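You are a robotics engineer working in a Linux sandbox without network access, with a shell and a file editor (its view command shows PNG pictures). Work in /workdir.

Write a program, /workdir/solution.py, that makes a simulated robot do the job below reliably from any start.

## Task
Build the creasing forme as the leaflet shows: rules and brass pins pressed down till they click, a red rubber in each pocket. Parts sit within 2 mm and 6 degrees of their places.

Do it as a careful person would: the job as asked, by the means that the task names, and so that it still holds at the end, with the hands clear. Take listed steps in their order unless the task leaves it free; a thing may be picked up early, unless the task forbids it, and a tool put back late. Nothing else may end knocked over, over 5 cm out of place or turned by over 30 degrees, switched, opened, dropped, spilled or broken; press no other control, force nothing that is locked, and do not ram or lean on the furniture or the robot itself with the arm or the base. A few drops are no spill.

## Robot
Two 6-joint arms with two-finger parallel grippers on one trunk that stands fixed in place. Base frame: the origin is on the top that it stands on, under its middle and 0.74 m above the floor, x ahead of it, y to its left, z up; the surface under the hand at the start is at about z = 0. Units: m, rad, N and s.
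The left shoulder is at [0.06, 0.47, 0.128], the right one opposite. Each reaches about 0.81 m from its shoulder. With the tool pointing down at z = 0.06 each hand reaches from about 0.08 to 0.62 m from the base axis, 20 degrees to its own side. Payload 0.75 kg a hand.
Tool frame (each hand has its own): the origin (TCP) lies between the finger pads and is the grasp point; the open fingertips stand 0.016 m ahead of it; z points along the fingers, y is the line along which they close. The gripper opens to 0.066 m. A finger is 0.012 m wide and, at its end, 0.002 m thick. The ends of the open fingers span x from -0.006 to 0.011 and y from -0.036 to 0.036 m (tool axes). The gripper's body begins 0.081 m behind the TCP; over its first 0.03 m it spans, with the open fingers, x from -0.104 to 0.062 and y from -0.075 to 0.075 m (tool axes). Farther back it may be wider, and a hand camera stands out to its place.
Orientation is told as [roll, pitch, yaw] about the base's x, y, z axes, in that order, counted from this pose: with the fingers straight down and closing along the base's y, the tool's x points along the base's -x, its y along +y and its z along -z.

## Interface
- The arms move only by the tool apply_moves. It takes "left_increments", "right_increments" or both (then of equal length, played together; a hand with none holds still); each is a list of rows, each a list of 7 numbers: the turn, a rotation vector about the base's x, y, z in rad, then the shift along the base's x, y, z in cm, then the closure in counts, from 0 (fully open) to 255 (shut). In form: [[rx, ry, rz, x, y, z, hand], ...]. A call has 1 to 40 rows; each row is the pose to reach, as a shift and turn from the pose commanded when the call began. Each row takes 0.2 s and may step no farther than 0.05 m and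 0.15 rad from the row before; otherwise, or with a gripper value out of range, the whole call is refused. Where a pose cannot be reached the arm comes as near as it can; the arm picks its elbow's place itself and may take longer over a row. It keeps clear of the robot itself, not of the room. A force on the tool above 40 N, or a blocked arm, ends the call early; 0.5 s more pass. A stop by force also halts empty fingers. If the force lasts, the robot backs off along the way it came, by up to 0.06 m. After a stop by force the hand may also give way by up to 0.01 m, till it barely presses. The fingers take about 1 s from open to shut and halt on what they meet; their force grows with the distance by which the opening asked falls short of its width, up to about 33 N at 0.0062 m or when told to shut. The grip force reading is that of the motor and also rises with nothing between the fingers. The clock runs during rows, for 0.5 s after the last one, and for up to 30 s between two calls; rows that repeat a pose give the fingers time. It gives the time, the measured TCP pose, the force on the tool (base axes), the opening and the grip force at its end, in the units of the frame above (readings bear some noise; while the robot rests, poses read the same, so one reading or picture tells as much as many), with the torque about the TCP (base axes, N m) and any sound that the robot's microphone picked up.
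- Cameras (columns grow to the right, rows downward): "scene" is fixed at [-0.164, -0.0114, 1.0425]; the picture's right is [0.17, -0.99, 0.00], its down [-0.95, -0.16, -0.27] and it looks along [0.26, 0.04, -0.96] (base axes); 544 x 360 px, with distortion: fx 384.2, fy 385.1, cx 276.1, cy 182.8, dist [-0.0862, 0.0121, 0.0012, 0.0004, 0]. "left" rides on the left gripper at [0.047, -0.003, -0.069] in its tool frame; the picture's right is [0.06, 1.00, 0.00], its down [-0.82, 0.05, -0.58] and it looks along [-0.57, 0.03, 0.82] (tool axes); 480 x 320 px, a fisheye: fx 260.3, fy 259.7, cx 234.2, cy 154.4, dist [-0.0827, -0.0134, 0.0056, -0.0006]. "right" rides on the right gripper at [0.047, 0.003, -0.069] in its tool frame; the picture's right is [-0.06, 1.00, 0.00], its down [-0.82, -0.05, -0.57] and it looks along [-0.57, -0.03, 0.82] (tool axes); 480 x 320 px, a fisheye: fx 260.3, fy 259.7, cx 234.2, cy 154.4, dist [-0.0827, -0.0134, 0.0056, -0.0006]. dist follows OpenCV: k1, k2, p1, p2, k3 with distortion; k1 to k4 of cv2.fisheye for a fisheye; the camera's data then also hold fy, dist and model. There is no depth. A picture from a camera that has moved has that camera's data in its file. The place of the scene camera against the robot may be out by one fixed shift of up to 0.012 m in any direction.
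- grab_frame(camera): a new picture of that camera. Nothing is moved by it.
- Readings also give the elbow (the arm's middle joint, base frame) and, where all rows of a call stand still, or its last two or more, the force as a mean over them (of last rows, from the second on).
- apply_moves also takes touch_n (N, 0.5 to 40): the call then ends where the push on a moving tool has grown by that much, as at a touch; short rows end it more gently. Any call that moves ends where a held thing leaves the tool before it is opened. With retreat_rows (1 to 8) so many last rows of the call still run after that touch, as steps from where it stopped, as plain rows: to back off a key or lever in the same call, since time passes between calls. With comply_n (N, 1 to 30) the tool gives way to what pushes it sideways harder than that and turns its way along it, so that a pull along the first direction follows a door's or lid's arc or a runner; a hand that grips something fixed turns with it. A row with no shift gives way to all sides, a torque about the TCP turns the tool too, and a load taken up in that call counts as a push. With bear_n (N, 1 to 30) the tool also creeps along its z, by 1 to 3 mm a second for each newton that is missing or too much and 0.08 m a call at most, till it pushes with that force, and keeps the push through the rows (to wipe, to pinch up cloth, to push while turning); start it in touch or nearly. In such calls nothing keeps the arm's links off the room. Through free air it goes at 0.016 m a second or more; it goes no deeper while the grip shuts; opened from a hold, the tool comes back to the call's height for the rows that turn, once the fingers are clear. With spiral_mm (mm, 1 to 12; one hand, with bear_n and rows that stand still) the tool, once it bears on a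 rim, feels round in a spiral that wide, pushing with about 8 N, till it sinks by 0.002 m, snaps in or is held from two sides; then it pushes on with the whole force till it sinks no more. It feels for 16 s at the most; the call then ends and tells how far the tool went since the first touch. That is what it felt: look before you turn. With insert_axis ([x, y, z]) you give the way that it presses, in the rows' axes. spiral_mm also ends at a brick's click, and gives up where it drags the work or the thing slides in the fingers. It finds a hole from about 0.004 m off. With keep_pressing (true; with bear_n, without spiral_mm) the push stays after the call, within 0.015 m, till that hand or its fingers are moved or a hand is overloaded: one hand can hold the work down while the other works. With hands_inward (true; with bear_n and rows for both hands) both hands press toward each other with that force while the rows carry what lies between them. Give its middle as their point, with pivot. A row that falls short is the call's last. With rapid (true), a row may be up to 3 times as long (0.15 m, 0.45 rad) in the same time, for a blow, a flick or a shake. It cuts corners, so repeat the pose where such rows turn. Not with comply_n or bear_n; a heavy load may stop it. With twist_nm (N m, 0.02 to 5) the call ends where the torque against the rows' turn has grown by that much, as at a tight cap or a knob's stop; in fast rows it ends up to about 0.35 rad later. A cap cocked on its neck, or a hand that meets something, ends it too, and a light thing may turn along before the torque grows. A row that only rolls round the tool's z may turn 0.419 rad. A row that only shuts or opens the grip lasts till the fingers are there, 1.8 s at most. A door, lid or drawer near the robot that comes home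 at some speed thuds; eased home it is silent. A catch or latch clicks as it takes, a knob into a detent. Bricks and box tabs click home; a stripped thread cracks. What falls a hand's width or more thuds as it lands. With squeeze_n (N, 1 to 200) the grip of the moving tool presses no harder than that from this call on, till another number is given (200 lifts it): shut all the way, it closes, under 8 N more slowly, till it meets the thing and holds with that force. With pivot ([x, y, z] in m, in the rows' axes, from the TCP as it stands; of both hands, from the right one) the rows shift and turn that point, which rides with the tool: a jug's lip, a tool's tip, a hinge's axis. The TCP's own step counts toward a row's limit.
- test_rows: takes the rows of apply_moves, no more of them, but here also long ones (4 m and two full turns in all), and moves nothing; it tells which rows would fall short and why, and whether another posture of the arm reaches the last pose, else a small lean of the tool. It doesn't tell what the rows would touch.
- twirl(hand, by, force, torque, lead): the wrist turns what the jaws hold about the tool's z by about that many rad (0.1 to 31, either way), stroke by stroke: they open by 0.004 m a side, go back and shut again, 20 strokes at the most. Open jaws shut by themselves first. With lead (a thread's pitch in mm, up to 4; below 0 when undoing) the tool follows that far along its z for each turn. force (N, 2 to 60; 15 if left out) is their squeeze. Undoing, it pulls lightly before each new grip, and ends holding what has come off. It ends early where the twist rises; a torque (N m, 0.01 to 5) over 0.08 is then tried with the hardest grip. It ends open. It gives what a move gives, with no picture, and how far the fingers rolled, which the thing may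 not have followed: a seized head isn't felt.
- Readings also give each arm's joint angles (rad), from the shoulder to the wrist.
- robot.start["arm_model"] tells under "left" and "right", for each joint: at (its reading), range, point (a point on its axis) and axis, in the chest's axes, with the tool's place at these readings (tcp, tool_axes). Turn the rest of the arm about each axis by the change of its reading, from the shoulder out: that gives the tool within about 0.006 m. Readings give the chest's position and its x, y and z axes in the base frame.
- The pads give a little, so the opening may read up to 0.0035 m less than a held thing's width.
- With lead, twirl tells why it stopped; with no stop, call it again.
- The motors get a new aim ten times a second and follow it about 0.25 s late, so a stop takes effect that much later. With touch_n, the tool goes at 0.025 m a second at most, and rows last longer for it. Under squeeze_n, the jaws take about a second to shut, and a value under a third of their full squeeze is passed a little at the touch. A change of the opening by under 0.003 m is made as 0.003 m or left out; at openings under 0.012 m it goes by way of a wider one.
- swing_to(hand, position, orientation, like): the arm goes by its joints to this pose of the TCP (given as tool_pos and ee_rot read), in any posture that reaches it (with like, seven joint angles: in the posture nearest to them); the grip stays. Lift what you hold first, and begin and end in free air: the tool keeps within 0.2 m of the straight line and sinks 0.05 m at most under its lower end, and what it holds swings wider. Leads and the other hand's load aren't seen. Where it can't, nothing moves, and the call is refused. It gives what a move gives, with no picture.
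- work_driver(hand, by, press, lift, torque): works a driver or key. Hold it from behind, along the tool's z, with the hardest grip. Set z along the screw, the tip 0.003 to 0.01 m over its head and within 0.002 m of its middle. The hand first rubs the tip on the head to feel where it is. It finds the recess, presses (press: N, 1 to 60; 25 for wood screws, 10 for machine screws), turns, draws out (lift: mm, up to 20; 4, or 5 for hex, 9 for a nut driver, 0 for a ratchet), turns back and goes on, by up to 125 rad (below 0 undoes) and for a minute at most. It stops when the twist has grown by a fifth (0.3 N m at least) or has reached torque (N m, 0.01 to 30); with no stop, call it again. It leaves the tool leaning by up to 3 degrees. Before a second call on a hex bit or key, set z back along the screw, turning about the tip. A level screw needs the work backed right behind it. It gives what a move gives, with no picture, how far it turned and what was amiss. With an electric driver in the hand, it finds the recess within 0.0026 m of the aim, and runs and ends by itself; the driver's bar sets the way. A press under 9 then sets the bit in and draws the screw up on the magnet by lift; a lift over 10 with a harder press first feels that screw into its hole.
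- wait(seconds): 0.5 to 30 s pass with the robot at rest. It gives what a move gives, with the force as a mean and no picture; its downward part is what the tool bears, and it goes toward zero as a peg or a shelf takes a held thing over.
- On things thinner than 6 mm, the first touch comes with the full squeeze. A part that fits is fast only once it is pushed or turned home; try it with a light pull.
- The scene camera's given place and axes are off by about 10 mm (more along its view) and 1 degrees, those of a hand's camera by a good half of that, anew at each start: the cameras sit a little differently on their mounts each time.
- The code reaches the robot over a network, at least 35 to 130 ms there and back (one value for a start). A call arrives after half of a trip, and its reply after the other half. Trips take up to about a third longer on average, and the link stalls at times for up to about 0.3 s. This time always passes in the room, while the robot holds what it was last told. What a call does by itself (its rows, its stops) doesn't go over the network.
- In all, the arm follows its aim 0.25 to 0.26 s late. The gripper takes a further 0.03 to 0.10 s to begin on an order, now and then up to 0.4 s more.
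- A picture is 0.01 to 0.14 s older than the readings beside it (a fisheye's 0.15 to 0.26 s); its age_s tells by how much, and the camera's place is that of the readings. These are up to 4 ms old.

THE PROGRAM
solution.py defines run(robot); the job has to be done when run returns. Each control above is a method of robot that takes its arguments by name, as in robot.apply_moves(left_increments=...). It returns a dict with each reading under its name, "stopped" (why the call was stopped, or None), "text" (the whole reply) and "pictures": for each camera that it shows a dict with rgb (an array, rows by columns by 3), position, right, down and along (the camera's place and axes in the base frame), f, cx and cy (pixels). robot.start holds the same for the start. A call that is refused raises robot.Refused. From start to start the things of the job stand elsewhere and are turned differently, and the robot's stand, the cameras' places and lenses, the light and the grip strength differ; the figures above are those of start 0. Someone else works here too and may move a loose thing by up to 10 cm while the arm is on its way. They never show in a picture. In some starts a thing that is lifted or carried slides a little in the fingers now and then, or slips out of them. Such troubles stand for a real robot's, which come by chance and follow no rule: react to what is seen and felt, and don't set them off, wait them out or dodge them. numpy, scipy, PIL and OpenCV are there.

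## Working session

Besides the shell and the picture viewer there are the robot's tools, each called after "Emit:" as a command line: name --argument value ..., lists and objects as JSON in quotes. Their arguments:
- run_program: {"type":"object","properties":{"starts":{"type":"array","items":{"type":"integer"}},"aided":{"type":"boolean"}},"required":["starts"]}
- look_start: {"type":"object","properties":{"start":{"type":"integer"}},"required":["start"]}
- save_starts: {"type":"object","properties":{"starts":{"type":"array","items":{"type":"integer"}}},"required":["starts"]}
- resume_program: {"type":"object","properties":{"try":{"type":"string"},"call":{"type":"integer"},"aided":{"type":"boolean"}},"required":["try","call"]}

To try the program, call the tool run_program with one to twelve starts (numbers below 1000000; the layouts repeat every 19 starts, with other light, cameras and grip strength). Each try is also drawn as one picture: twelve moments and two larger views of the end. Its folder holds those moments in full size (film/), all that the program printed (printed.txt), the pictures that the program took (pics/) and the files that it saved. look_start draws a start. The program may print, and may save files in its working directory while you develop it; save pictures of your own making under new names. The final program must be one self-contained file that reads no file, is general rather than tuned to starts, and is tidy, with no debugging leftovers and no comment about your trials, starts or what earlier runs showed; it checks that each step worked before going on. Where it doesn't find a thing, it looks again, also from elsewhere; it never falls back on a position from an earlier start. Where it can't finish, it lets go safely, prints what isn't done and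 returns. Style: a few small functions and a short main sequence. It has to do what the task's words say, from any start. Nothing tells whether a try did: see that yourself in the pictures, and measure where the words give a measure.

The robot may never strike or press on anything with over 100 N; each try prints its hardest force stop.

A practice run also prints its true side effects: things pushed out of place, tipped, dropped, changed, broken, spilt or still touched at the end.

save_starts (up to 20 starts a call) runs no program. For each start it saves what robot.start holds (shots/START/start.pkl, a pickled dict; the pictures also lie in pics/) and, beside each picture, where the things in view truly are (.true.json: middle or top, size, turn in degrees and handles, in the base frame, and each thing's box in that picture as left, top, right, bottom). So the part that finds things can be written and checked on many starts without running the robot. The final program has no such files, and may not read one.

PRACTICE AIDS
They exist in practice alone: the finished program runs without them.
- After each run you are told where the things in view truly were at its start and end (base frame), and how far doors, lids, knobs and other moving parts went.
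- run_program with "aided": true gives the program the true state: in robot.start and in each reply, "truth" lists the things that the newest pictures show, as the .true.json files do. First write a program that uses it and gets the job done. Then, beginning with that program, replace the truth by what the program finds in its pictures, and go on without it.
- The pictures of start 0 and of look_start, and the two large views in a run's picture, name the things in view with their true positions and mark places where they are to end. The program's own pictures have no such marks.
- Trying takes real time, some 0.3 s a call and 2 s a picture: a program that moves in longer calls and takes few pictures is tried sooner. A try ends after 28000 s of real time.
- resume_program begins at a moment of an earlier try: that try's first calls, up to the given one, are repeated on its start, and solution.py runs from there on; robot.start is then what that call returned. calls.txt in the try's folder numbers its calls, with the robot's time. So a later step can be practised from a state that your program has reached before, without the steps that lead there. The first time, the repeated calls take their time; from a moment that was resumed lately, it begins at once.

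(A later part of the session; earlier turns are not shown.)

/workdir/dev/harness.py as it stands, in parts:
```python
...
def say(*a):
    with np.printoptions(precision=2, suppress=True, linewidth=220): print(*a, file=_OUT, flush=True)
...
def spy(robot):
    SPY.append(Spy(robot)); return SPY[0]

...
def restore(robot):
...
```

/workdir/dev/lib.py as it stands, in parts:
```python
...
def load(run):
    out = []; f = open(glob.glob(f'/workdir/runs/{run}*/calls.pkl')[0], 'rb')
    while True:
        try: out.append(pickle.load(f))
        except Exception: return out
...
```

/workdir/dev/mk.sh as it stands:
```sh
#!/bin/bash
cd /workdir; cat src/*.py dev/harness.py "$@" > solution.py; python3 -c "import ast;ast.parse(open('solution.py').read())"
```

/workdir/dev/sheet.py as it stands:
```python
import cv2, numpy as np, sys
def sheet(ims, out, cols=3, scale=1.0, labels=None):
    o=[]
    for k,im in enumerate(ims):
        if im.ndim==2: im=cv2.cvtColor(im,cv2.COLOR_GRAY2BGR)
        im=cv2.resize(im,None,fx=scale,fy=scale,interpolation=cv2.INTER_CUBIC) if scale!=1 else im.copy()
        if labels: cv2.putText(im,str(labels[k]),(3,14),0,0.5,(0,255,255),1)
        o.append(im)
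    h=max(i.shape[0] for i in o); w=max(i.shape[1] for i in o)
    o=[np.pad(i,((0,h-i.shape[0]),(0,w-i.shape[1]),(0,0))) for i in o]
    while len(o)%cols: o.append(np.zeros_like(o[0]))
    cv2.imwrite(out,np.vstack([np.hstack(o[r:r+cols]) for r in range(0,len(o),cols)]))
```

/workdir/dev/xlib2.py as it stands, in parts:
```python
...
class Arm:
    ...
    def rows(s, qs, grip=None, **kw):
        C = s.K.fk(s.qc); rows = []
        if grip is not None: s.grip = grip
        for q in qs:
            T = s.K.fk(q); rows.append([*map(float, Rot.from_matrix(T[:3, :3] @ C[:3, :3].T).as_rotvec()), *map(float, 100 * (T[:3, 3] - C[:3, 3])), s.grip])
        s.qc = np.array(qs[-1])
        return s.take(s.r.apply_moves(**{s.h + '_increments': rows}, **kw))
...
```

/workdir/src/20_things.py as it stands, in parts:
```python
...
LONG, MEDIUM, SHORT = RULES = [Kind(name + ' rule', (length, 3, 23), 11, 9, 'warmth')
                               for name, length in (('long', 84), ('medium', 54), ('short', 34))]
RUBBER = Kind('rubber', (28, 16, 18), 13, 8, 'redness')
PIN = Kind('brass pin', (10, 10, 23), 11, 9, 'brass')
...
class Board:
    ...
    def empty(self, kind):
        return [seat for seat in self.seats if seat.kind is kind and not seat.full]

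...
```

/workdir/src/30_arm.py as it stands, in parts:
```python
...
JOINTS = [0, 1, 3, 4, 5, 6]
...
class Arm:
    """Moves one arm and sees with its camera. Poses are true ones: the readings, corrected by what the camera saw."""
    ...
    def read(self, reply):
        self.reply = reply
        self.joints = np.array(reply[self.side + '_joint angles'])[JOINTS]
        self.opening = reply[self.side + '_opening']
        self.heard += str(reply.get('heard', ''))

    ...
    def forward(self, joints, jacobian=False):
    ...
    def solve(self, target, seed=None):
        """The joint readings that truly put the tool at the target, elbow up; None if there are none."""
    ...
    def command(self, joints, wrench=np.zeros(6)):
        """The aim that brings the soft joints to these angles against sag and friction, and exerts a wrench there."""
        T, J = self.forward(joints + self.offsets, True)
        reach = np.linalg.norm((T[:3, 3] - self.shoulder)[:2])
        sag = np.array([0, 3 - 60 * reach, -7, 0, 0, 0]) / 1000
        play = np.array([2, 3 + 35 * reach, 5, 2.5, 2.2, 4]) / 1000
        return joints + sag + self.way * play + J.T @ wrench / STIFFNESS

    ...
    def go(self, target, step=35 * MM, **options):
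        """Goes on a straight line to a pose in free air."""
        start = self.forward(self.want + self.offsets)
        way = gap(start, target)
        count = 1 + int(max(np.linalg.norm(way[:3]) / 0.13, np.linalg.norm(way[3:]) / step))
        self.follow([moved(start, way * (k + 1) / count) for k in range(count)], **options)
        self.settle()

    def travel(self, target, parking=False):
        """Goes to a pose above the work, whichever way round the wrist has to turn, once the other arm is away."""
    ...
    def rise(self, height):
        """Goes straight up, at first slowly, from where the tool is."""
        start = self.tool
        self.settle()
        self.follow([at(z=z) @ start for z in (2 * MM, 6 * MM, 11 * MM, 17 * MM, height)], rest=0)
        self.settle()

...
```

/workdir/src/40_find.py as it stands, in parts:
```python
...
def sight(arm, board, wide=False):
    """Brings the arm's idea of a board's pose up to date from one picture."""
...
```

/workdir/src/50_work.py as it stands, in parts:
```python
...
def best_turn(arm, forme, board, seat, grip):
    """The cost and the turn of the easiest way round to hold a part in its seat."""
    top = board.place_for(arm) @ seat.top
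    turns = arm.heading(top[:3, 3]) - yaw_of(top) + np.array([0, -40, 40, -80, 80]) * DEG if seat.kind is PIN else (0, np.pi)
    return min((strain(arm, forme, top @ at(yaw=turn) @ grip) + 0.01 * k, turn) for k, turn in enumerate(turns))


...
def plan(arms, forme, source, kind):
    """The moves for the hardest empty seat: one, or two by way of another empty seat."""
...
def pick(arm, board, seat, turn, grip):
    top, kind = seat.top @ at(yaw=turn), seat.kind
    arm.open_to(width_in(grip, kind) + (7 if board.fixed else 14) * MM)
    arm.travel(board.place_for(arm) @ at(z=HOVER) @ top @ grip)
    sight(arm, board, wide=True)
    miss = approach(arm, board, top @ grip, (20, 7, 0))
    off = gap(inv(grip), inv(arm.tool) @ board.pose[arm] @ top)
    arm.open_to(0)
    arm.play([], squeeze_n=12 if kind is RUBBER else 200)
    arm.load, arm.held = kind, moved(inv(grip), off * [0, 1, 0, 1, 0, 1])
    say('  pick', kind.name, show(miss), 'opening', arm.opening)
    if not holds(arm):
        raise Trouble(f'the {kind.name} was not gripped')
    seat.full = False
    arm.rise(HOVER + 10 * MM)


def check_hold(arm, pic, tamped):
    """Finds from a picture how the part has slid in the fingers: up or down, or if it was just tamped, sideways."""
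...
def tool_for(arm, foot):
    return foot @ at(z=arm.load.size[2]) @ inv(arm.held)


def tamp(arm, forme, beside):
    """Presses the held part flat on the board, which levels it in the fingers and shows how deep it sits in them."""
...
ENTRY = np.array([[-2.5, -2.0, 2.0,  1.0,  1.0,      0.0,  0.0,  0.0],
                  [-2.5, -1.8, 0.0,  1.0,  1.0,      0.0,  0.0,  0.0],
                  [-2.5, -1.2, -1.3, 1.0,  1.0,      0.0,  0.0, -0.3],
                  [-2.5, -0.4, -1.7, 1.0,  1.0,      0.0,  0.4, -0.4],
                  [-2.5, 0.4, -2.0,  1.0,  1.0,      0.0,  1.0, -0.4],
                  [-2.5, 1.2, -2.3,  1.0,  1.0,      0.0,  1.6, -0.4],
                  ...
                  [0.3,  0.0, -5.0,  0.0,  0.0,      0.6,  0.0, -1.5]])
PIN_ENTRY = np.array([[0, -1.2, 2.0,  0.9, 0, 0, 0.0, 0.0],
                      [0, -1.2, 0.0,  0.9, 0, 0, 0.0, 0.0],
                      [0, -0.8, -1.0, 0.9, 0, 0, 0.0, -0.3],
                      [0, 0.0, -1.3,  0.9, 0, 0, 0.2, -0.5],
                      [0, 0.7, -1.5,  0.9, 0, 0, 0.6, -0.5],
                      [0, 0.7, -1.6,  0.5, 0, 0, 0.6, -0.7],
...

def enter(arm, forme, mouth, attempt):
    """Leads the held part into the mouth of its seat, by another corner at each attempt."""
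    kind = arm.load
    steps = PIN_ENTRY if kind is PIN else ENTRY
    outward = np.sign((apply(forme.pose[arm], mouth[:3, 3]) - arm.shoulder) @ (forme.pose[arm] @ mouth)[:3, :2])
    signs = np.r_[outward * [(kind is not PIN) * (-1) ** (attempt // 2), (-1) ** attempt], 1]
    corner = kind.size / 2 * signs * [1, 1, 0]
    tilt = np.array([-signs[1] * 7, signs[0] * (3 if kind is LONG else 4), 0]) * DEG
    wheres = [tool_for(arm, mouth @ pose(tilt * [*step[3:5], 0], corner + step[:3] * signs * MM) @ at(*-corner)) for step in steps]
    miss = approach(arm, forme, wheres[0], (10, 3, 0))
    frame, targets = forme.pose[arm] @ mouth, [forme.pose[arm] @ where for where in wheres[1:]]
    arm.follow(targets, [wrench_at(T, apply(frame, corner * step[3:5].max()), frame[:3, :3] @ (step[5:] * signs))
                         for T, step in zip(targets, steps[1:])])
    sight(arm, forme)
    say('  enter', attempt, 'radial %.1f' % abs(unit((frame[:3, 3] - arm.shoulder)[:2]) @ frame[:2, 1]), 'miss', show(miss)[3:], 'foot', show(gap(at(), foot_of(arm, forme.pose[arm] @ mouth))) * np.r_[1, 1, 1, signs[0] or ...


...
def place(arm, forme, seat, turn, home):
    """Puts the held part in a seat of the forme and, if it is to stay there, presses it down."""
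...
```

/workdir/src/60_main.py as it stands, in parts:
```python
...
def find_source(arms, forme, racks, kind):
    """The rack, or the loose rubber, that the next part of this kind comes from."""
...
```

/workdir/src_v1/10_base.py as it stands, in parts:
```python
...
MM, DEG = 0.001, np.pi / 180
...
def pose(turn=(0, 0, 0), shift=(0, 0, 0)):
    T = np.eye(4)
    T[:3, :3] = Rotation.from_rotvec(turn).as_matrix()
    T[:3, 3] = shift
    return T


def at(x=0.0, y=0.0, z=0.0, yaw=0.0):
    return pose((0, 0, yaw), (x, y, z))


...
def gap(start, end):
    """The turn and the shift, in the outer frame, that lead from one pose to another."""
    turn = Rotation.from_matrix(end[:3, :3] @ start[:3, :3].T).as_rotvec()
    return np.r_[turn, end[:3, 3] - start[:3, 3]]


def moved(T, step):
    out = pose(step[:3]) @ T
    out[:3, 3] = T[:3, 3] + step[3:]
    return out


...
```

```bash
cd /workdir && grep -v '^      sight' runs/022_start0/out.txt | cut -c1-200
```

```text
checkpoint 415
rubber 71 0.74 [  0.28   0.05 -26.18  36.53 -89.96  15.67]
rubber [('right', 2.5, 10, array([-70.,   0.]))] 458.7
  pick rubber [-0.22 -0.13 -0.11  0.11 -1.04 -0.37] opening 0.0269
  hold 35 [ 0.   -0.    0.    0.    0.    1.95] ejecti [0.178, 0.081, 0.064] y-90 t1 [0.055, 0.073] dz17.2
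  tamp [-0.01  0.31 -0.1  -1.34 -0.37 -0.76] ejecti [0.196, 0.079, 0.026] y-90 t0 [0.017, 0.035] dz16.1
  hold 50 [ 0.   -0.    0.    0.    0.08 -0.  ] ejecti [0.176, 0.08, 0.05] y-90 t0 [0.041, 0.059] dz16.6
  enter 0 radial 1.0 miss [-0.08  0.74 -0.97] foot [ 0.38 -1.24 -0.63 11.64 -2.14  0.3 ] ejecti [0.186, 0.078, 0.026] y-90 t2 [0.017, 0.036] dz16.3
    push 1.5 [ 0.38 -1.24 -0.63 11.64 -2.14  0.3 ] [7.4, 18.6, 1.1]  ejecti [0.186, 0.078, 0.026] y-90 t2 [0.017, 0.036] dz16.3
    push 3.2 [ 0.24 -0.42 -0.27  5.38 -1.5   0.03] [-2.0, -17.2, 2.0]  ejecti [0.18, 0.078, 0.026] y-90 t1 [0.017, 0.035] dz15.9
    push 5.9 [ 0.04 -0.27 -0.38  4.29 -1.28 -0.02] [-0.6, -18.1, 4.8]  ejecti [0.179, 0.078, 0.026] y-90 t0 [0.017, 0.035] dz15.6
  tamp [-0.01 -0.03 -0.06  0.56 -0.61 -0.48] ejecti [0.197, 0.079, 0.026] y-89 t0 [0.017, 0.035] dz16.1
  hold 49 [ 0.  -0.   0.   0.  -0.1 -0. ] ejecti [0.175, 0.081, 0.05] y-89 t0 [0.041, 0.059] dz15.3
  enter 1 radial 1.0 miss [0.8  0.26 0.67] foot [ 0.25 -1.01 -0.66  9.74  0.48 -0.28] ejecti [0.185, 0.079, 0.026] y-90 t2 [0.016, 0.035] dz14.9
    push 1.5 [ 0.25 -1.01 -0.66  9.74 -0.48 -0.28] [5.6, 19.7, -1.0]  ejecti [0.185, 0.079, 0.026] y-90 t2 [0.016, 0.035] dz14.9
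    push 3.2 [ 0.38 -0.52 -0.55  8.73 -0.55 -0.24] [0.1, -11.7, 2.6]  ejecti [0.183, 0.079, 0.026] y-90 t1 [0.017, 0.035] dz15.3
    push 5.9 [ 0.24 -0.38 -0.53  8.11 -0.58 -0.27] [0.2, -15.7, 2.4]  ejecti [0.183, 0.079, 0.026] y-90 t1 [0.017, 0.035] dz15.4
  tamp [ 0.08 -0.05  0.21  0.03  0.33 -0.9 ] ejecti [0.197, 0.08, 0.026] y-89 t0 [0.017, 0.035] dz15.2
  hold 47 [ 0.   -0.    0.    0.   -0.23 -0.  ] ejecti [0.176, 0.081, 0.05] y-90 t0 [0.041, 0.06] dz15.5
  enter 2 radial 1.0 miss [ 0.95 -1.25 -2.34] foot [ 0.78  0.62  1.12 14.35  3.19 -0.04] ejecti [0.161, 0.082, 0.026] y-89 t1 [0.017, 0.035] dz14.8
    push 1.5 [  0.78   0.62   1.12 -14.35   3.19  -0.04] [-7.8, -17.7, 2.2]  ejecti [0.161, 0.082, 0.026] y-89 t1 [0.017, 0.035] dz14.8
    push 3.2 [-0.16 -0.3   0.38 -0.84 -0.54 -0.22] [-4.7, -17.5, 0.0]  ejecti [0.174, 0.079, 0.026] y-89 t0 [0.017, 0.035] dz14.5
    push 5.9 [-0.11 -0.37  0.34 -0.08 -0.08 -0.78] [-1.6, -3.3, 4.4]  ejecti [0.175, 0.079, 0.025] y-90 t0 [0.016, 0.034] dz15.1
  tamp [ 0.25  0.14  0.14 -0.56  1.36 -0.1 ] ejecti [0.196, 0.081, 0.026] y-90 t0 [0.017, 0.035] dz14.5
  hold 48 [ 0.   -0.    0.    0.    0.01 -0.  ] ejecti [0.176, 0.08, 0.05] y-90 t0 [0.041, 0.059] dz14.0
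  enter 3 radial 1.0 miss [0.25 0.22 1.18] foot [-0.1   0.32 -0.06  0.78  0.46 -4.76] ejecti [0.174, 0.079, 0.021] y-90 t2 [0.012, 0.031] dz15.3
    push 1.5 [-0.1   0.32 -0.06 -0.78 -0.46 -4.76] [-2.7, -17.5, 4.2]  ejecti [0.174, 0.079, 0.021] y-90 t2 [0.012, 0.031] dz15.3
    push 3.2 [-0.21  0.35 -0.05 -0.89 -0.88 -4.83] [0.5, 0.2, 9.5]  ejecti [0.174, 0.079, 0.021] y-90 t2 [0.012, 0.031] dz15.2
    push 5.9 [-0.1   0.32 -0.06 -0.78 -0.46 -4.76] [3.3, 8.8, 13.3]  ejecti [0.174, 0.079, 0.021] y-90 t2 [0.012, 0.031] dz15.3
  placed  ejecti [0.175, 0.08, 0.021] y-90 t0 [0.012, 0.03] dz58.7
checkpoint 553
rubber 80 0.83 [   0.15    0.01  -22.91   36.84 -153.03   16.12]
rubber [('right', 0.1, 0, array([-20.,   0.]))] 592.4
TROUBLE the rubber was not seen
checkpoint 560
rubber 74 0.77 [   0.22    0.02   41.15  -10.21 -277.34   16.77]
rubber [('right', 0.1, 0, array([-20.,   0.]))] 607.4
  pick rubber [ 0.02  0.14  0.66 -0.37  0.48  0.04] opening 0.0152
  hold 52 [-0.    0.    0.   -0.   -0.    1.29] ejecti [0.172, 0.031, 0.066] y-90 t0 [0.057, 0.075] dz15.7
  tamp [-0.24 -0.16 -0.13  0.67 -0.25 -1.34] ejecti [0.197, 0.03, 0.026] y-90 t0 [0.017, 0.035] dz15.3
  hold 41 [ 0.    0.   -0.   -0.55  0.   -0.  ] ejecti [0.175, 0.031, 0.05] y-90 t0 [0.041, 0.059] dz15.1
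  enter 0 radial 1.0 miss [-1.   -1.47  0.4 ] foot [ 0.3  -0.6  -0.15  2.79 -0.52 -2.86] ejecti [0.176, 0.03, 0.023] y-90 t6 [0.012, 0.034] dz15.2
    push 1.5 [ 0.3  -0.6  -0.15  2.79 -0.52 -2.86] [3.1, 20.0, 0.8]  ejecti [0.176, 0.03, 0.023] y-90 t6 [0.012, 0.034] dz15.2
    push 1.5 [ 0.11 -0.1  -0.18  3.32 -0.68 -3.68] [-2.2, -18.9, 3.0]  ejecti [0.176, 0.03, 0.023] y-90 t7 [0.012, 0.033] dz14.7
    push 3.2 [-0.05 -0.06 -0.24  3.35 -0.57 -3.8 ] [-4.1, -20.0, 4.5]  ejecti [0.176, 0.03, 0.023] y-90 t7 [0.012, 0.033] dz14.6
    push 3.2 [ 0.06 -0.09 -0.24  1.29 -0.26 -5.79] [2.9, 7.4, 10.4]  ejecti [0.175, 0.03, 0.021] y-90 t1 [0.012, 0.031] dz14.6
    push 5.9 [ 0.06 -0.09 -0.24  1.29 -0.26 -5.79] [-2.3, -14.3, 3.7]  ejecti [0.175, 0.03, 0.021] y-90 t1 [0.012, 0.03] dz14.6
  placed  ejecti [0.175, 0.03, 0.021] y-91 t0 [0.012, 0.03] dz58.4
checkpoint 608
rubber 68 1.0 [  -0.02    0.      7.75   -2.63 -334.02   15.78]
rubber [('right', 4.2, 20, array([30.,  0.]))] 660.4
  pick rubber [-0.21 -0.07 -0.52 -0.17  0.34 -0.35] opening 0.0269
  hold 66 [0.   0.   0.   0.   0.01 4.  ] ejecti [0.176, -0.022, 0.067] y-89 t0 [0.058, 0.076] dz15.2
  tamp [ 0.55 -0.2   0.1   1.94  1.85  1.11] ejecti [0.199, -0.018, 0.026] y-90 t0 [0.017, 0.035] dz14.8
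  hold 69 [ 0.   0.  -0.  -0.   0.2  0. ] ejecti [0.175, -0.019, 0.049] y-90 t0 [0.04, 0.058] dz15.3
  enter 0 radial 1.0 miss [-0.46  0.57 -0.14] foot [ 0.01 -0.52  0.19  0.65  0.42 -3.24] ejecti [0.176, -0.02, 0.023] y-90 t1 [0.013, 0.032] dz14.5
    push 1.5 [ 0.01 -0.52  0.19  0.65  0.42 -3.24] [2.8, 22.1, 0.8]  ejecti [0.176, -0.02, 0.023] y-90 t1 [0.013, 0.032] dz14.5
    push 1.5 [ 0.03 -0.31  0.22  0.38  0.3  -5.15] [-1.9, -4.9, 7.0]  ejecti [0.176, -0.02, 0.021] y-90 t1 [0.012, 0.03] dz14.8
    push 3.2 [ 0.06 -0.2   0.18 -0.06  0.38 -5.18] [2.2, 9.2, 9.0]  ejecti [0.176, -0.02, 0.021] y-90 t0 [0.012, 0.03] dz14.8
    push 5.9 [-0.02  0.04  0.18  0.05 -0.3  -5.66] [2.0, 9.5, 10.8]  ejecti [0.176, -0.02, 0.021] y-90 t0 [0.012, 0.03] dz14.3
  placed  ejecti [0.175, -0.02, 0.021] y-90 t0 [0.012, 0.03] dz57.6
checkpoint 646
rubber 92 0.96 [  -0.02   -0.42  149.54  -12.43 -100.09   15.86]
rubber [('right', 1.2, 10, array([80.,  0.]))] 728.2
  pick rubber [ 0.27 -0.42  0.11 -0.04  0.23  0.57] opening 0.0152
  hold 38 [-0.   -0.    0.   -0.   -0.    0.76] ejecti [0.169, -0.069, 0.063] y90 t1 [0.054, 0.072] dz17.7
  tamp [-0.33  0.31  0.03 -1.13 -0.25 -1.53] ejecti [0.194, -0.071, 0.026] y90 t0 [0.017, 0.035] dz17.5
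  hold 52 [-0.    0.    0.   -1.12 -0.01 -0.  ] ejecti [0.173, -0.07, 0.05] y90 t0 [0.04, 0.059] dz17.5
  enter 0 radial 1.0 miss [ 0.24  0.44 -0.86] foot [ 0.31 -0.24 -0.11  3.81  0.11 -4.08] ejecti [0.176, -0.07, 0.023] y90 t7 [0.012, 0.033] dz16.3
    push 1.5 [ 0.31 -0.24 -0.11  3.81  0.11 -4.08] [0.5, 5.9, 10.8]  ejecti [0.176, -0.07, 0.023] y90 t7 [0.012, 0.033] dz16.3
    push 3.2 [ 0.2  -0.24 -0.39  3.52  0.13 -3.73] [0.7, -7.0, 6.4]  ejecti [0.176, -0.07, 0.023] y89 t7 [0.012, 0.033] dz16.7
    push 5.9 [ 0.03 -0.07 -0.08  3.21 -0.7  -4.35] [4.0, 6.8, 11.9]  ejecti [0.175, -0.07, 0.022] y90 t6 [0.012, 0.033] dz17.0
  placed  ejecti [0.175, -0.07, 0.021] y90 t0 [0.012, 0.03] dz61.0
checkpoint 707
brass pin [('left', 2.2, 20, array([119.,  18.]))] 724.3
  pick brass pin [ 0.32 -0.05 -0.01  0.33 -0.32 -0.14] opening 0.0086
  hold 17 [ 0.    0.7   0.    0.06  0.   -0.22] -
  enter 0 radial 0.0 miss [-0.07 -0.94 -0.44] foot [ 0.17 -0.08 -0.2  -0.35  0.36 -0.05] -
    push 1.5 [ 0.17 -0.08 -0.2  -0.35 -0.36 -0.05] [3.5, -16.0, -2.2]  -
    push 3.2 [-0.55 -0.31  0.27  0.31  0.13  0.09] [-2.6, 9.5, 6.4]  -
    push 3.2 [-0.12  0.33  0.19 -0.98 -0.39 -2.95] [-3.1, 13.1, 2.8]  -
    push 3.2 [ 0.05  0.23 -0.32 -0.91 -0.34 -5.44] [0.2, -2.2, 8.0]  -
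    push 3.2 [ 0.04  0.11 -0.16 -0.68 -0.33 -7.5 ] [-1.7, 3.7, 7.9]  -
    push 5.9 [-0.02  0.11  0.   -0.68 -0.34 -7.5 ] [-1.6, 4.5, 11.5]  -
    push 5.9 [ 0.02 -0.18 -0.05 -0.48  0.25 -9.66] [1.0, -9.2, 10.6]  -
    * 811.7 heard: snap
    push 5.9 [  0.02   0.11  -0.11  -0.68  -0.34 -10.7 ] [-3.9, 13.7, 7.7] snap -
  placed snap -
checkpoint 750
brass pin [('left', 1.3, 10, array([100., -88.]))] 815.3
  pick brass pin [-0.19  0.23 -0.17  0.28 -0.65 -0.3 ] opening 0.0086
  hold 18 [ 0.   -0.19  0.   -0.02  0.    0.17] -
  enter 0 radial 0.7 miss [-0.55 -0.27 -0.63] foot [ 0.38 -0.02  0.14 -2.3   2.72 -0.54] -
    push 1.5 [ 0.38 -0.02  0.14 -2.3   2.72 -0.54] [4.4, -21.7, 0.4]  -
    push 3.2 [ 0.58 -0.04  0.37 -1.91  1.78 -0.48] [0.2, 10.6, 5.1]  -
    push 5.9 [ 0.48  0.03  0.3  -1.85  1.84 -0.47] [-2.1, 17.3, 4.3]  -
  hold 18 [ 0.    0.01  0.    0.    0.   -0.05] -
  enter 1 radial 0.7 miss [0.5  0.17 1.24] foot [-0.14  0.29 -0.53  1.22  2.83 -0.68] -
    push 1.5 [-0.14  0.29 -0.53  1.22 -2.83 -0.68] [-4.1, 19.0, 0.8]  -
    push 3.2 [-0.08 -0.02 -0.32  1.57 -1.95 -0.93] [-0.6, -5.5, 12.4]  -
    push 5.9 [ 0.05 -0.04 -0.13  1.25 -1.82 -0.74] [1.3, -11.6, 16.5]  -
  hold 18 [-0.   -0.48 -0.   -0.04 -0.    0.03] -
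  enter 2 radial 0.7 miss [-0.29  0.24  0.12] foot [ 0.47  0.15  0.26 -2.29  3.15 -0.7 ] -
    push 1.5 [ 0.47  0.15  0.26 -2.29  3.15 -0.7 ] [3.4, -22.9, -1.0]  -
    push 3.2 [ 0.49 -0.02  0.08 -1.94  2.46 -0.71] [-0.5, 14.5, 3.2]  -
    push 5.9 [ 0.48  0.04  0.19 -1.78  2.42 -0.83] [-1.3, 16.8, 2.2]  -
  hold 18 [-0.   -0.08 -0.   -0.01 -0.   -0.02] -
  enter 3 radial 0.7 miss [ 0.39 -0.69 -0.42] foot [ 0.04 -0.05 -0.19  1.05  3.65 -0.89] -
    push 1.5 [ 0.04 -0.05 -0.19  1.05 -3.65 -0.89] [-3.8, 18.7, 1.8]  -
    push 3.2 [ 0.16 -0.07 -0.06  1.01 -2.39 -0.96] [-3.2, 19.7, 2.4]  -
    push 5.9 [-0.05 -0.16 -0.14  1.12 -2.26 -1.04] [-4.5, 18.1, 4.8]  -
  hold 18 [-0.    0.36  0.    0.03 -0.    0.12] -
  enter 4 radial 0.7 miss [ 0.44  0.78 -0.64] foot [-0.02  0.37  0.24 -1.55  1.23 -0.65] -
    push 1.5 [-0.02  0.37  0.24 -1.55  1.23 -0.65] [3.8, -24.3, 0.0]  -
    push 3.2 [ 0.09 -0.03  0.03 -1.2  -0.28 -0.58] [3.0, -20.7, -1.1]  -
    push 5.9 [-0.22  0.32 -0.04 -1.12 -0.82 -0.84] [-2.1, 20.5, 2.7]  -
  hold 18 [-0.    0.02  0.    0.   -0.   -0.06] -
  enter 5 radial 0.7 miss [-1.25 -2.28 -1.87] foot [-0.1   0.4  -0.18  0.71  0.07 -3.  ] -
    push 1.5 [-0.1   0.4  -0.18  0.71 -0.07 -3.  ] [-4.4, 19.9, -1.2]  -
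    push 1.5 [ 0.22  0.1  -0.36  0.69 -0.05 -4.47] [0.7, -22.6, -0.7]  -
    push 1.5 [ 0.11  0.18 -0.01  0.73 -0.07 -6.65] [-3.1, 18.0, 2.0]  -
    push 3.2 [ 0.13  0.18 -0.   -0.01  0.78 -6.64] [-0.5, 0.3, 8.9]  -
    push 3.2 [ 0.03  0.15 -0.06  0.13  0.38 -8.57] [-2.2, 12.2, 8.3]  -
    push 5.9 [-0.03  0.15 -0.16  0.01 -0.01 -9.16] [-1.2, 6.8, 10.3]  -
    push 5.9 [  0.17   0.    -0.25   0.24   0.38 -11.11] [-0.8, -5.6, 11.3]  -
    push 9.8 [  0.12   0.     0.03   0.24   0.37 -11.11] [-2.9, 10.7, 7.0]  -
    * 922.1 heard: snap
    push 9.8 [  0.18   0.36  -0.27  -0.13  -0.02 -13.47] [-2.6, 7.4, 10.8] snap -
  placed snap -
checkpoint 877
brass pin [('left', 0.0, 0, array([-85., -88.]))] 925.8
  pick brass pin [-0.12  0.    0.03  0.37 -0.27 -0.03] opening 0.0086
  hold 15 [-0.    0.77  0.    0.07 -0.   -0.08] -
  enter 0 radial 0.0 miss [ 0.23 -0.34 -0.47] foot [ 0.35  0.08 -0.47 -0.06  0.17 -3.3 ] -
    push 1.5 [ 0.35  0.08 -0.47 -0.06 -0.17 -3.3 ] [1.3, -13.1, -0.3]  -
    push 1.5 [ 0.23 -0.07 -0.52 -0.02 -0.18 -4.9 ] [-0.8, -0.2, 9.1]  -
    push 1.5 [ 0.15 -0.08 -0.39 -0.   -0.11 -6.46] [-0.7, -0.5, 11.1]  -
    push 1.5 [ 0.06 -0.14 -0.21 -0.05 -0.49 -7.95] [-1.5, 0.6, 13.5]  -
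    push 3.2 [ 0.05 -0.31 -0.21  0.3  -0.49 -8.44] [-0.8, 1.0, 15.4]  -
    push 5.5 [ 0.05 -0.65 -0.21  1.18 -0.5  -9.16] [-0.4, 0.5, 18.4]  -
    push 9.2 [ 0.05 -0.65 -0.21  1.18 -0.5  -9.16] [-2.3, 8.8, 16.2]  -
    push 9.2 [  0.05  -0.6   -0.09   1.39   0.25 -10.65] [-0.7, -1.2, 15.3]  -
    push 9.2 [  0.05  -0.42  -0.09   0.47   0.26 -11.53] [-1.1, -1.4, 14.8]  -
    push 14.9 [  0.05  -0.54  -0.09   0.93   0.26 -11.52] [-0.8, -1.7, 13.6]  -
    * 959.2 heard: snap
    push 14.9 [  0.01  -0.31  -0.06   0.44   0.07 -13.03] [-0.9, 2.5, 16.3] snap -
  placed snap -
END [] ej:30/0 ej:30/0 ej:30/0 ej:30/0 lo:28/0 lo:28/0 lo:40/9 lo:28/0 me:28/0 me:28/0 me:28/0 me:28/0 sh:28/0 sh:28/0 sh:28/0 sh:28/0
```

View /workdir/runs/022_start0/film.png

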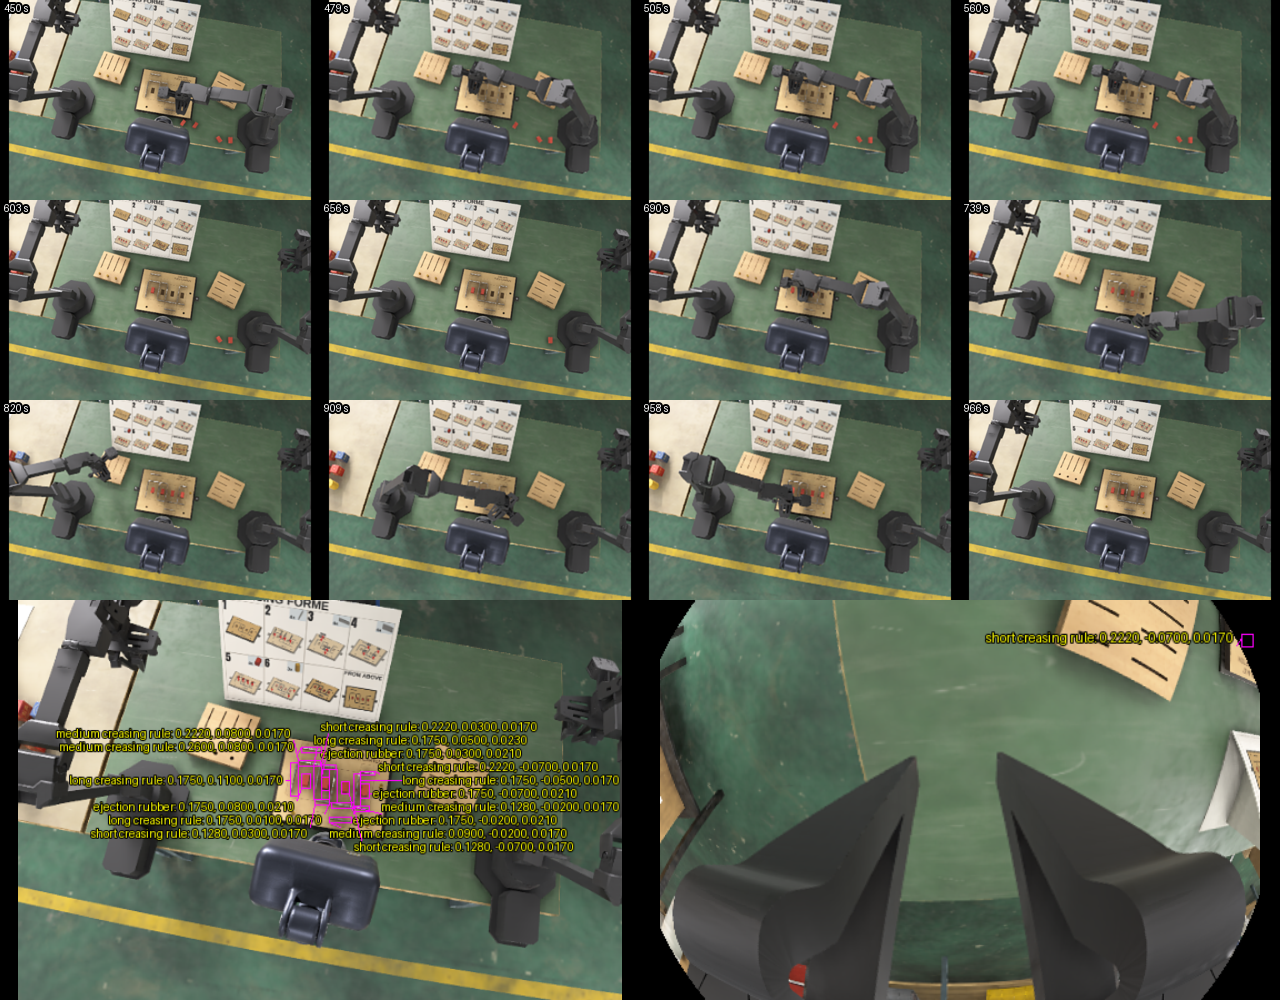

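```bash
cd /workdir && cat dev/lib.py && cat > dev/fr1.py <<'EOF'
import sys; sys.path.insert(0,'/workdir/dev')
from lib import *
import glob
def collect(runs):
    """commanded joints (integrated rows) vs measured for each call"""
    out={'left':[], 'right':[]}; arms=None
    for run in runs:
        L=load(run)
        if arms is None:
            class R: start=L[0][2]
            arms={s:Arm(R,s) for s in out}; cmd={s:arms[s].forward(arms[s].joints) for s in out}; q={s:arms[s].joints for s in out}; qa={s:arms[s].joints for s in out}
            way={s:np.zeros(6) for s in out}
        for n,k,r in L[1:]:
            if n!='apply_moves': continue
            s='left' if 'left_increments' in k else 'right'; a=arms[s]; rows=np.array(k[s+'_increments'])
            seq=[qa[s]]
            for row in rows:
                T=moved(cmd[s],row[:6]/[1,1,1,100,100,100]); j=seq[-1].copy()
                for _ in range(8):
                    F,J=a.forward(j,True); j=j+np.linalg.solve(J.T@J+1e-8*np.eye(6),J.T@gap(F,T))
                seq.append(j)
            cmd[s]=T; qa[s]=seq[-1]; qn=np.array(r[s+'_joint angles'])[JOINTS]
            F=a.forward(qn)
            out[s].append(dict(aim=seq[-1],q=qn,q0=q[s],seq=np.array(seq),z=F[2,3],clock=r['clock'],stop=r['stopped'],open=r[s+'_opening']))
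            q[s]=qn
            if r['stopped'] or 'out of reach' in r['text']: cmd[s]=F; qa[s]=qn
    return out,arms
if __name__=='__main__':
    D,arms=collect(sys.argv[1:]); pickle.dump(D,open('/tmp/fr.pkl','wb'))
    for s in D:
        for d in D[s][:45]:
            print(s, '%.0f'%(d['z']*1000), len(d['seq']), np.round((d['q']-d['aim'])*1000,1), np.round((d['q']-d['q0'])*1000).astype(int), np.round(d['q'][1:3],2))
        break
EOF
python3 dev/fr1.py 015_start0 2>&1 | cut -c1-170
```

```text
import glob, pickle, sys
for f in sorted(glob.glob('/workdir/src/*.py')): exec(compile(open(f).read(), f, 'exec'))
from sheet import sheet
np.set_printoptions(precision=2, suppress=True, linewidth=200)
def show(v): return np.r_[np.degrees(v[:3]), np.array(v[3:]) * 1000]
def load(run):
    out = []; f = open(glob.glob(f'/workdir/runs/{run}*/calls.pkl')[0], 'rb')
    while True:
        try: out.append(pickle.load(f))
        except Exception: return out
def draw(pic, T, model, ok=None, scale=2, im=None, mask=False):
    if im is None:
        im = pic.rgb[:, :, ::-1].copy()
        if mask: im[pic.free == 0] = im[pic.free == 0] // 2 + np.uint8([60, 0, 0])
        im = cv2.resize(im, None, fx=scale, fy=scale, interpolation=cv2.INTER_CUBIC)
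    P = model[:, 0] if model.ndim == 3 else model
    for k, u in enumerate(pic.pixels(apply(T, P))):
        u = (u + .5) * scale - .5
        if abs(u).max() < 3000: cv2.circle(im, (int(u[0] * 16), int(u[1] * 16)), 14, (0, 255, 0) if ok is None or ok[k] else (0, 0, 255), -1, cv2.LINE_AA, 4)
    return im
left 235 11 [ -6.6  14.1 -18.3  14.9  10.2  -7.9] [-719 -562  562   -9   -5 -721] [-0.35  1.91]
left 202 15 [ -8.4 -12.3   5.7  13.2   0.5   0.5] [1331  675 -677    5  169   -8] [0.32 1.23]
left 106 7 [ -4.  -18.1  21.2   7.1  -1.4   2.1] [   4  241  -63    0 -173    0] [0.56 1.17]
left 136 11 [ -8.1  41.7 -18.6  16.   22.9  -5.8] [   9 -127  109    5   25 -849] [0.44 1.28]
left 138 17 [ 2.2 25.2  0.9  1.9 -0.9 -2.6] [ -51  -23   29  -10  -16 1700] [0.41 1.31]
left 138 10 [ -8.2  26.4 -10.4  12.   10.9  -1.6] [  24 -166  253    7  -86 -850] [0.25 1.56]
left 240 15 [-10.3 -16.4  -5.4  12.6  16.7  -9.4] [-1364  -609   341    66   126    28] [-0.36  1.9 ]
left 198 11 [ -5.8 -18.8 -13.2   7.4  15.2  -4.2] [637 -17 169  -5  19  14] [-0.38  2.07]
left 85 7 [ -1.9 -35.2   6.    5.2  10.3  -7.4] [ -93  233  168   16 -574  374] [-0.15  2.24]
left 61 4 [ -7.8 -35.    5.    9.3  11.6  -9.2] [  0  60  31  -5 -87   5] [-0.09  2.27]
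left 48 4 [ -7.  -34.    3.4  10.2  10.8 -16.9] [  2  33  16   0 -49  -4] [-0.05  2.28]
left 41 4 [ -6.7 -32.6   1.2   4.4  17.5 -10.4] [  0  17   8  -6 -17  11] [-0.04  2.29]
left 40 3 [ -6.7 -30.6   1.2   4.4  15.5 -10.4] [ 0  2  0  0 -2  0] [-0.04  2.29]
left 54 6 [-4.8  1.4 13.4  8.7  4.4 -8.5] [  2 -31 -19   4  52   2] [-0.07  2.27]
left 94 3 [-3.   3.3 15.3  7.6 -1.3  2.1] [ -4 -82 -70  -5 148   0] [-0.15  2.2 ]
left 86 14 [  1.8 -23.   33.6 -11.5 -14.7  -1.2] [  806   789 -1115     5   313   942] [0.64 1.09]
left 72 4 [  9.4 -21.   16.9 -16.9  -3.7   7.5] [ -3  20  12   0 -23   9] [0.66 1.1 ]
left 61 4 [  6.9 -23.9  35.7 -13.1 -12.    3.9] [ -12   96 -132   45  100  -28] [0.76 0.97]
left 55 4 [  2.6 -20.8  20.7 -10.4  -6.   -1.2] [  2   9   5  -5 -16  10] [0.77 0.97]
left 52 4 [  7.1 -19.1  16.9 -17.5  -5.5   9.4] [ 0  2  7  0 -9  0] [0.77 0.98]
left 35 17 [  0.6 -12.9   7.1 -16.3  -0.8   3.5] [   8  -33  113  -30 -134   13] [0.74 1.09]
left 36 2 [  5.3 -18.5   8.3  -7.7   4.1   2.8] [ 0 -5  7  0 -9  0] [0.73 1.1 ]
left 35 3 [  5.3 -17.5   8.3 -10.7   2.1   7.8] [ 0  1  0 -3 -2  5] [0.73 1.1 ]
left 46 4 [  5.3  29.3  22.5 -14.7 -10.9   7.1] [  0 -14 -12  -4  25   0] [0.72 1.09]
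left 82 4 [  7.3  27.5  20.4 -17.1  -8.    6.3] [  2 -28 -70   6  98   2] [0.69 1.02]
left 85 14 [-5.1 -2.1 -3.1 10.5 14.1 -9.2] [ -925  -853  1239   -13  -377 -1088] [-0.16  2.26]
left 62 5 [ -3.8 -35.4   0.9   7.6  16.6 -14. ] [   0   38   49    7 -100    7] [-0.13  2.31]
left 48 4 [ -5.9 -35.5   2.7   8.4  13.4  -9.3] [ -4  35  21   0 -54  -7] [-0.09  2.33]
left 41 4 [ -3.6 -36.8   4.1   6.6  11.4  -3.9] [  0  16  11   2 -26  -2] [-0.08  2.34]
left 41 3 [ -3.6 -36.8   5.1   6.6  11.4  -3.9] [0 0 1 0 0 0] [-0.08  2.34]
left 55 6 [-3.7 -1.3 10.   6.9 10.2 -9.1] [  0 -30 -26   0  66  -5] [-0.1   2.31]
left 94 3 [-4.7  2.9 11.1  9.6 -0.1 -6.9] [ -1 -85 -66  -3 136  16] [-0.19  2.25]
left 85 13 [  4.6 -16.   19.3 -14.8  -5.1  10.9] [ 899  625 -803   -2  184 1040] [0.44 1.44]
left 72 4 [  4.8 -18.1   3.6 -13.6   1.5  12.1] [  0  15  18   0 -39   4] [0.45 1.46]
left 60 4 [  9.5 -18.8  23.  -18.6  -7.4  17.1] [ -7  81 -89  35  80 -21] [0.53 1.37]
left 55 4 [ 10.2 -17.1  10.6 -18.1   0.5   9.9] [  0  12   0   1 -12   1] [0.54 1.37]
left 52 4 [  6.  -19.   10.8 -12.6  -5.7  15.5] [ -4   0   8   0 -19  -3] [0.54 1.38]
left 52 4 [  1.4 -19.5  22.5 -12.2 -10.9   4.1] [2 0 0 0 5 0] [0.54 1.38]
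left 35 17 [  0.  -11.8   6.6 -18.1  -2.7   7. ] [  12  -14   81  -36 -120   28] [0.53 1.46]
left 35 2 [  5.2 -16.7   2.8 -16.6   8.6   9.4] [0 0 0 0 0 2] [0.53 1.46]
left 34 3 [  5.2 -16.7   5.8 -16.6   1.6  12.4] [ 0  0  3  0 -7  3] [0.53 1.47]
left 46 4 [  5.2  25.7  18.2 -13.4  -7.4   9.8] [  0 -18 -12   3  31  -2] [0.51 1.45]
left 80 4 [  7.2  28.5  11.4 -14.9  -1.3  10.2] [  2 -36 -59 -10  96   4] [0.48 1.4 ]
left 85 11 [5.4 0.1 2.  5.5 8.5 1.8] [-595 -663  890  -98 -377 -704] [-0.19  2.28]
left 62 5 [ -0.7 -33.6   1.3   2.3  11.2 -10.2] [  1  48  43 -23 -92  37] [-0.14  2.33]
```

```bash
cd /workdir && cat > dev/fr2.py <<'EOF'
import sys; sys.path.insert(0,'/workdir/dev')
from fr1 import *
def stats(D, arms, verbose=True):
  for s in D:
    a=arms[s]; rows=[[] for _ in range(6)]
    for d0,d1 in zip(D[s],D[s][1:]):
        def rest(d): return abs(d['seq'][-1]-d['seq'][-3]).max()<1e-6 if len(d['seq'])>2 else False
        if not(rest(d0) and rest(d1)) or d0['stop'] or d1['stop']: continue
        if abs(d1['q']-d0['q']).max()>0.25: continue
        if min(d0['z'],d1['z'])<(0.049 if d1['open']<0.003 or d0['open']<.003 else 0.02): continue
        if d1['open']!=d0['open'] and abs(d1['open']-d0['open'])>.002: continue
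        reach=np.linalg.norm((a.forward(d1['q'])[:3,3]-a.shoulder)[:2])
        def way(d,j):
            dq=np.diff(d['seq'][:,j]); dq=dq[abs(dq)>2e-4]
            return np.sign(dq[-1]) if len(dq) and np.sign(dq[-1])*(d['q'][j]-d['q0'][j])>0.0015 else 0
        for j in range(6):
            w0,w1=way(d0,j),way(d1,j)
            if w0 and w1: rows[j].append((w0,w1,1000*((d1['q']-d1['aim'])-(d0['q']-d0['aim']))[j],reach,1000*abs(d1['q']-d1['q0'])[j],1000*abs(d0['q']-d0['q0'])[j]))
    for j in range(6):
        R=np.array(rows[j]).reshape(-1,6); same=R[R[:,0]==R[:,1]]; rev=R[R[:,0]!=R[:,1]]
        p=-rev[:,2]*rev[:,1]/2
        print(s,j,'same n%d mean %.1f sd %.1f | rev n%d play %.1f sd %.1f'%(len(same),(same[:,2]*same[:,1]).mean(),same[:,2].std(),len(rev),np.median(p),p.std()))
        if verbose and j in (1,2,4):
            o=np.argsort(rev[:,3]); print('    ',' '.join('%.2f:%.0f'%(rev[k,3],p[k]) for k in o))
if __name__=='__main__':
    import warnings; warnings.simplefilter('ignore')
    stats(*collect(sys.argv[1:]))
EOF
python3 dev/fr2.py 015_start0 2>&1 | cut -c1-420
```

```text
left 0 same n10 mean 2.0 sd 2.4 | rev n12 play 1.7 sd 1.3
left 1 same n30 mean -0.4 sd 2.6 | rev n5 play 17.5 sd 0.6
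     0.26:17 0.28:17 0.30:18 0.37:17 0.37:18
left 2 same n18 mean 0.8 sd 2.4 | rev n14 play 6.3 sd 1.7
     0.36:6 0.37:6 0.37:5 0.37:4 0.37:8 0.42:6 0.43:5 0.43:4 0.43:5 0.46:8 0.47:10 0.52:8 0.53:9 0.53:8
left 3 same n8 mean 2.1 sd 2.9 | rev n10 play 1.4 sd 1.4
left 4 same n20 mean 0.3 sd 3.2 | rev n16 play 3.1 sd 1.7
     0.36:5 0.37:3 0.37:4 0.37:1 0.37:6 0.42:1 0.43:1 0.43:1 0.43:0 0.46:3 0.47:4 0.47:4 0.47:3 0.52:5 0.53:4 0.53:3
left 5 same n15 mean 0.3 sd 5.4 | rev n14 play 3.4 sd 2.0
right 0 same n22 mean 0.9 sd 2.2 | rev n11 play 2.3 sd 0.8
right 1 same n46 mean -0.6 sd 2.6 | rev n11 play 16.8 sd 3.3
     0.20:14 0.21:15 0.23:16 0.26:14 0.28:14 0.30:18 0.32:17 0.40:18 0.44:17 0.57:26 0.57:19
right 2 same n30 mean 1.3 sd 2.8 | rev n19 play 6.6 sd 2.2
     0.40:10 0.40:6 0.43:8 0.43:8 0.43:6 0.44:10 0.44:7 0.45:9 0.45:4 0.50:6 0.50:5 0.50:5 0.52:3 0.52:7 0.52:7 0.57:10 0.57:5 0.57:11 0.58:4
right 3 same n16 mean 0.4 sd 3.7 | rev n17 play 2.0 sd 1.2
right 4 same n26 mean -0.4 sd 4.3 | rev n25 play 3.3 sd 2.2
     0.32:3 0.40:5 0.40:5 0.40:2 0.43:6 0.43:5 0.43:1 0.44:4 0.44:6 0.45:6 0.45:3 0.45:3 0.50:2 0.50:2 0.50:1 0.52:-1 0.52:2 0.52:3 0.57:4 0.57:2 0.57:6 0.57:7 0.58:8 0.58:3 0.58:-1
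right 5 same n17 mean -1.2 sd 6.0 | rev n22 play 3.0 sd 2.6
```

```bash
cd /workdir && python3 - <<'EOF'
p='src/50_work.py'; s=open(p).read()
a=s.index('PIN_ENTRY = '); b=s.index('def enter(')
s=s[:a]+'''BLOCK_ENTRY = np.array([[-2.0, -2.0, 2.0, 1.0, 1.0, 0.0, 0.0, 0.0],
                        [-2.0, -2.0, 0.0, 1.0, 1.0, 0.0, 0.0, 0.0],
                        [-1.8, -1.8, -1.4, 1.0, 1.0, 0.0, 0.0, -0.2],
                        [-1.2, -1.2, -2.2, 1.0, 1.0, 0.0, 0.0, -0.4],
                        [-0.3, -0.3, -2.6, 1.0, 1.0, 0.2, 0.2, -0.6],
                        [0.7, 0.7, -2.8, 1.0, 1.0, 0.4, 0.4, -0.7],
                        [0.7, 0.7, -2.8, 0.75, 0.75, 0.4, 0.4, -0.8],
                        [0.7, 0.7, -2.8, 0.5, 0.5, 0.4, 0.4, -0.9],
                        [0.5, 0.5, -2.8, 0.25, 0.25, 0.3, 0.3, -1.1],
                        [0.2, 0.2, -3.0, 0.0, 0.0, 0.1, 0.1, -1.5]])
TILT = {LONG: (7, 3), MEDIUM: (7, 4), SHORT: (7, 5), RUBBER: (14, 8), PIN: (15, 0)}


'''+s[b:]
s=s.replace("steps = PIN_ENTRY if kind is PIN else ENTRY","steps = ENTRY if kind in RULES else BLOCK_ENTRY")
s=s.replace("tilt = np.array([-signs[1] * 7, signs[0] * (3 if kind is LONG else 4), 0]) * DEG","tilt = np.r_[TILT[kind] * signs[1::-1] * [-1, 1], 0] * DEG")
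s=s.replace("squeeze_n=12 if","squeeze_n=20 if")
open(p,'w').write(s)
p='src/30_arm.py'; s=open(p).read()
s=s.replace("[2, 3 + 35 * reach, 5, 2.5, 2.2, 4]","[2, 8 + 25 * reach, 5.8, 2.2, 2.7, 3.5]")
open(p,'w').write(s)
EOF
cat > dev/e14.py <<'EOF'
def run(robot):
    robot = spy(robot)
    arms, forme, racks = restore(robot)[:3]
    for kind in (RUBBER, PIN):
        m = plan(arms, forme, find_source(arms, forme, racks, kind), kind)[0]; arm = m.arm
        pick(arm, m.source, m.seat, m.turn, m.grip)
        for seat in forme.empty(kind) * (2 if kind is PIN else 1):
            turn = best_turn(arm, forme, forme, seat, m.grip)[1]
            mouth = seat.pose @ at(yaw=turn); above = mouth @ at(z=22 * MM)
            say('seat', seat.pose[:2, 3] * 1000, arm.side)
            arm.travel(forme.pose[arm] @ tool_for(arm, above @ at(z=13 * MM)))
            check_hold(arm, sight(arm, forme, wide=True), False)
            for attempt in range(4 if kind is RUBBER else 2):
                if kind is RUBBER and attempt == 0:
                    tamp(arm, forme, mouth @ at(x=22 * MM)); arm.rise(22 * MM)
                arm.go(forme.pose[arm] @ tool_for(arm, above))
                check_hold(arm, sight(arm, forme), kind is RUBBER)
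                enter(arm, forme, mouth, attempt)
                arm.rise(25 * MM)
        place(arm, forme, seat, turn, True)
EOF
dev/mk.sh dev/st.py dev/e14.py
```

```text
(no output)
```

Emit:
resume_program --try "015_start0" --call 415 --aided true

```text
start 0: the program ran to its end; ended at 912 s after 485 calls; force stops 0; side effects: none; picture: runs/023_start0/film.png
truly, at the start (base frame, m): ejection rubber middle [0.04, -0.094, 0.009], turned -118.0 degrees; ejection rubber middle [0.039, -0.155, 0.009], turned -115.0 degrees; ejection rubber middle [-0.01, -0.278, 0.009], turned -51.0 degrees; ejection rubber middle [-0.005, -0.334, 0.009], turned -84.0 degrees; long creasing rule middle [0.297, 0.363, 0.022], turned -99.0 degrees; long creasing rule middle [0.292, 0.327, 0.022], turned -99.0 degrees; long creasing rule middle [0.286, 0.291, 0.022], turned -99.0 degrees; long creasing rule middle [0.281, 0.256, 0.022], turned -99.0 degrees; medium creasing rule middle [0.209, -0.238, 0.022], turned -108.0 degrees; medium creasing rule middle [0.243, -0.25, 0.022], turned -108.0 degrees; medium creasing rule middle [0.277, -0.261, 0.022], turned -108.0 degrees; medium creasing rule middle [0.312, -0.272, 0.022], turned -108.0 degrees; short creasing rule middle [0.186, -0.309, 0.022], turned -108.0 degrees; short creasing rule middle [0.22, -0.32, 0.022], turned -108.0 degrees; short creasing rule middle [0.254, -0.331, 0.022], turned -108.0 degrees; short creasing rule middle [0.289, -0.342, 0.022], turned -108.0 degrees
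truly, at the end (base frame, m): ejection rubber middle [0.175, -0.07, 0.021], turned -90.0 degrees; ejection rubber middle [0.039, -0.155, 0.009], turned -115.0 degrees; ejection rubber middle [-0.01, -0.278, 0.009], turned -51.0 degrees; ejection rubber middle [-0.005, -0.334, 0.009], turned -84.0 degrees; long creasing rule middle [0.175, -0.05, 0.017], turned -90.0 degrees; long creasing rule middle [0.175, 0.05, 0.023], turned -90.0 degrees; long creasing rule middle [0.175, 0.11, 0.017], turned -90.0 degrees; medium creasing rule middle [0.09, -0.02, 0.017], turned -90.0 degrees; medium creasing rule middle [0.26, 0.08, 0.017], turned -90.0 degrees; medium creasing rule middle [0.222, 0.08, 0.017], turned -90.0 degrees; medium creasing rule middle [0.128, -0.02, 0.017], turned 90.0 degrees; short creasing rule middle [0.222, 0.03, 0.017], turned -90.0 degrees; short creasing rule middle [0.222, -0.07, 0.017], turned -90.0 degrees; short creasing rule middle [0.128, -0.07, 0.017], turned -90.0 degrees; brass lay pin middle [0.087, 0.095, 0.017], turned -166.0 degrees; long rule holder middle [0.266, 0.315, 0.009], turned -98.0 degrees
```

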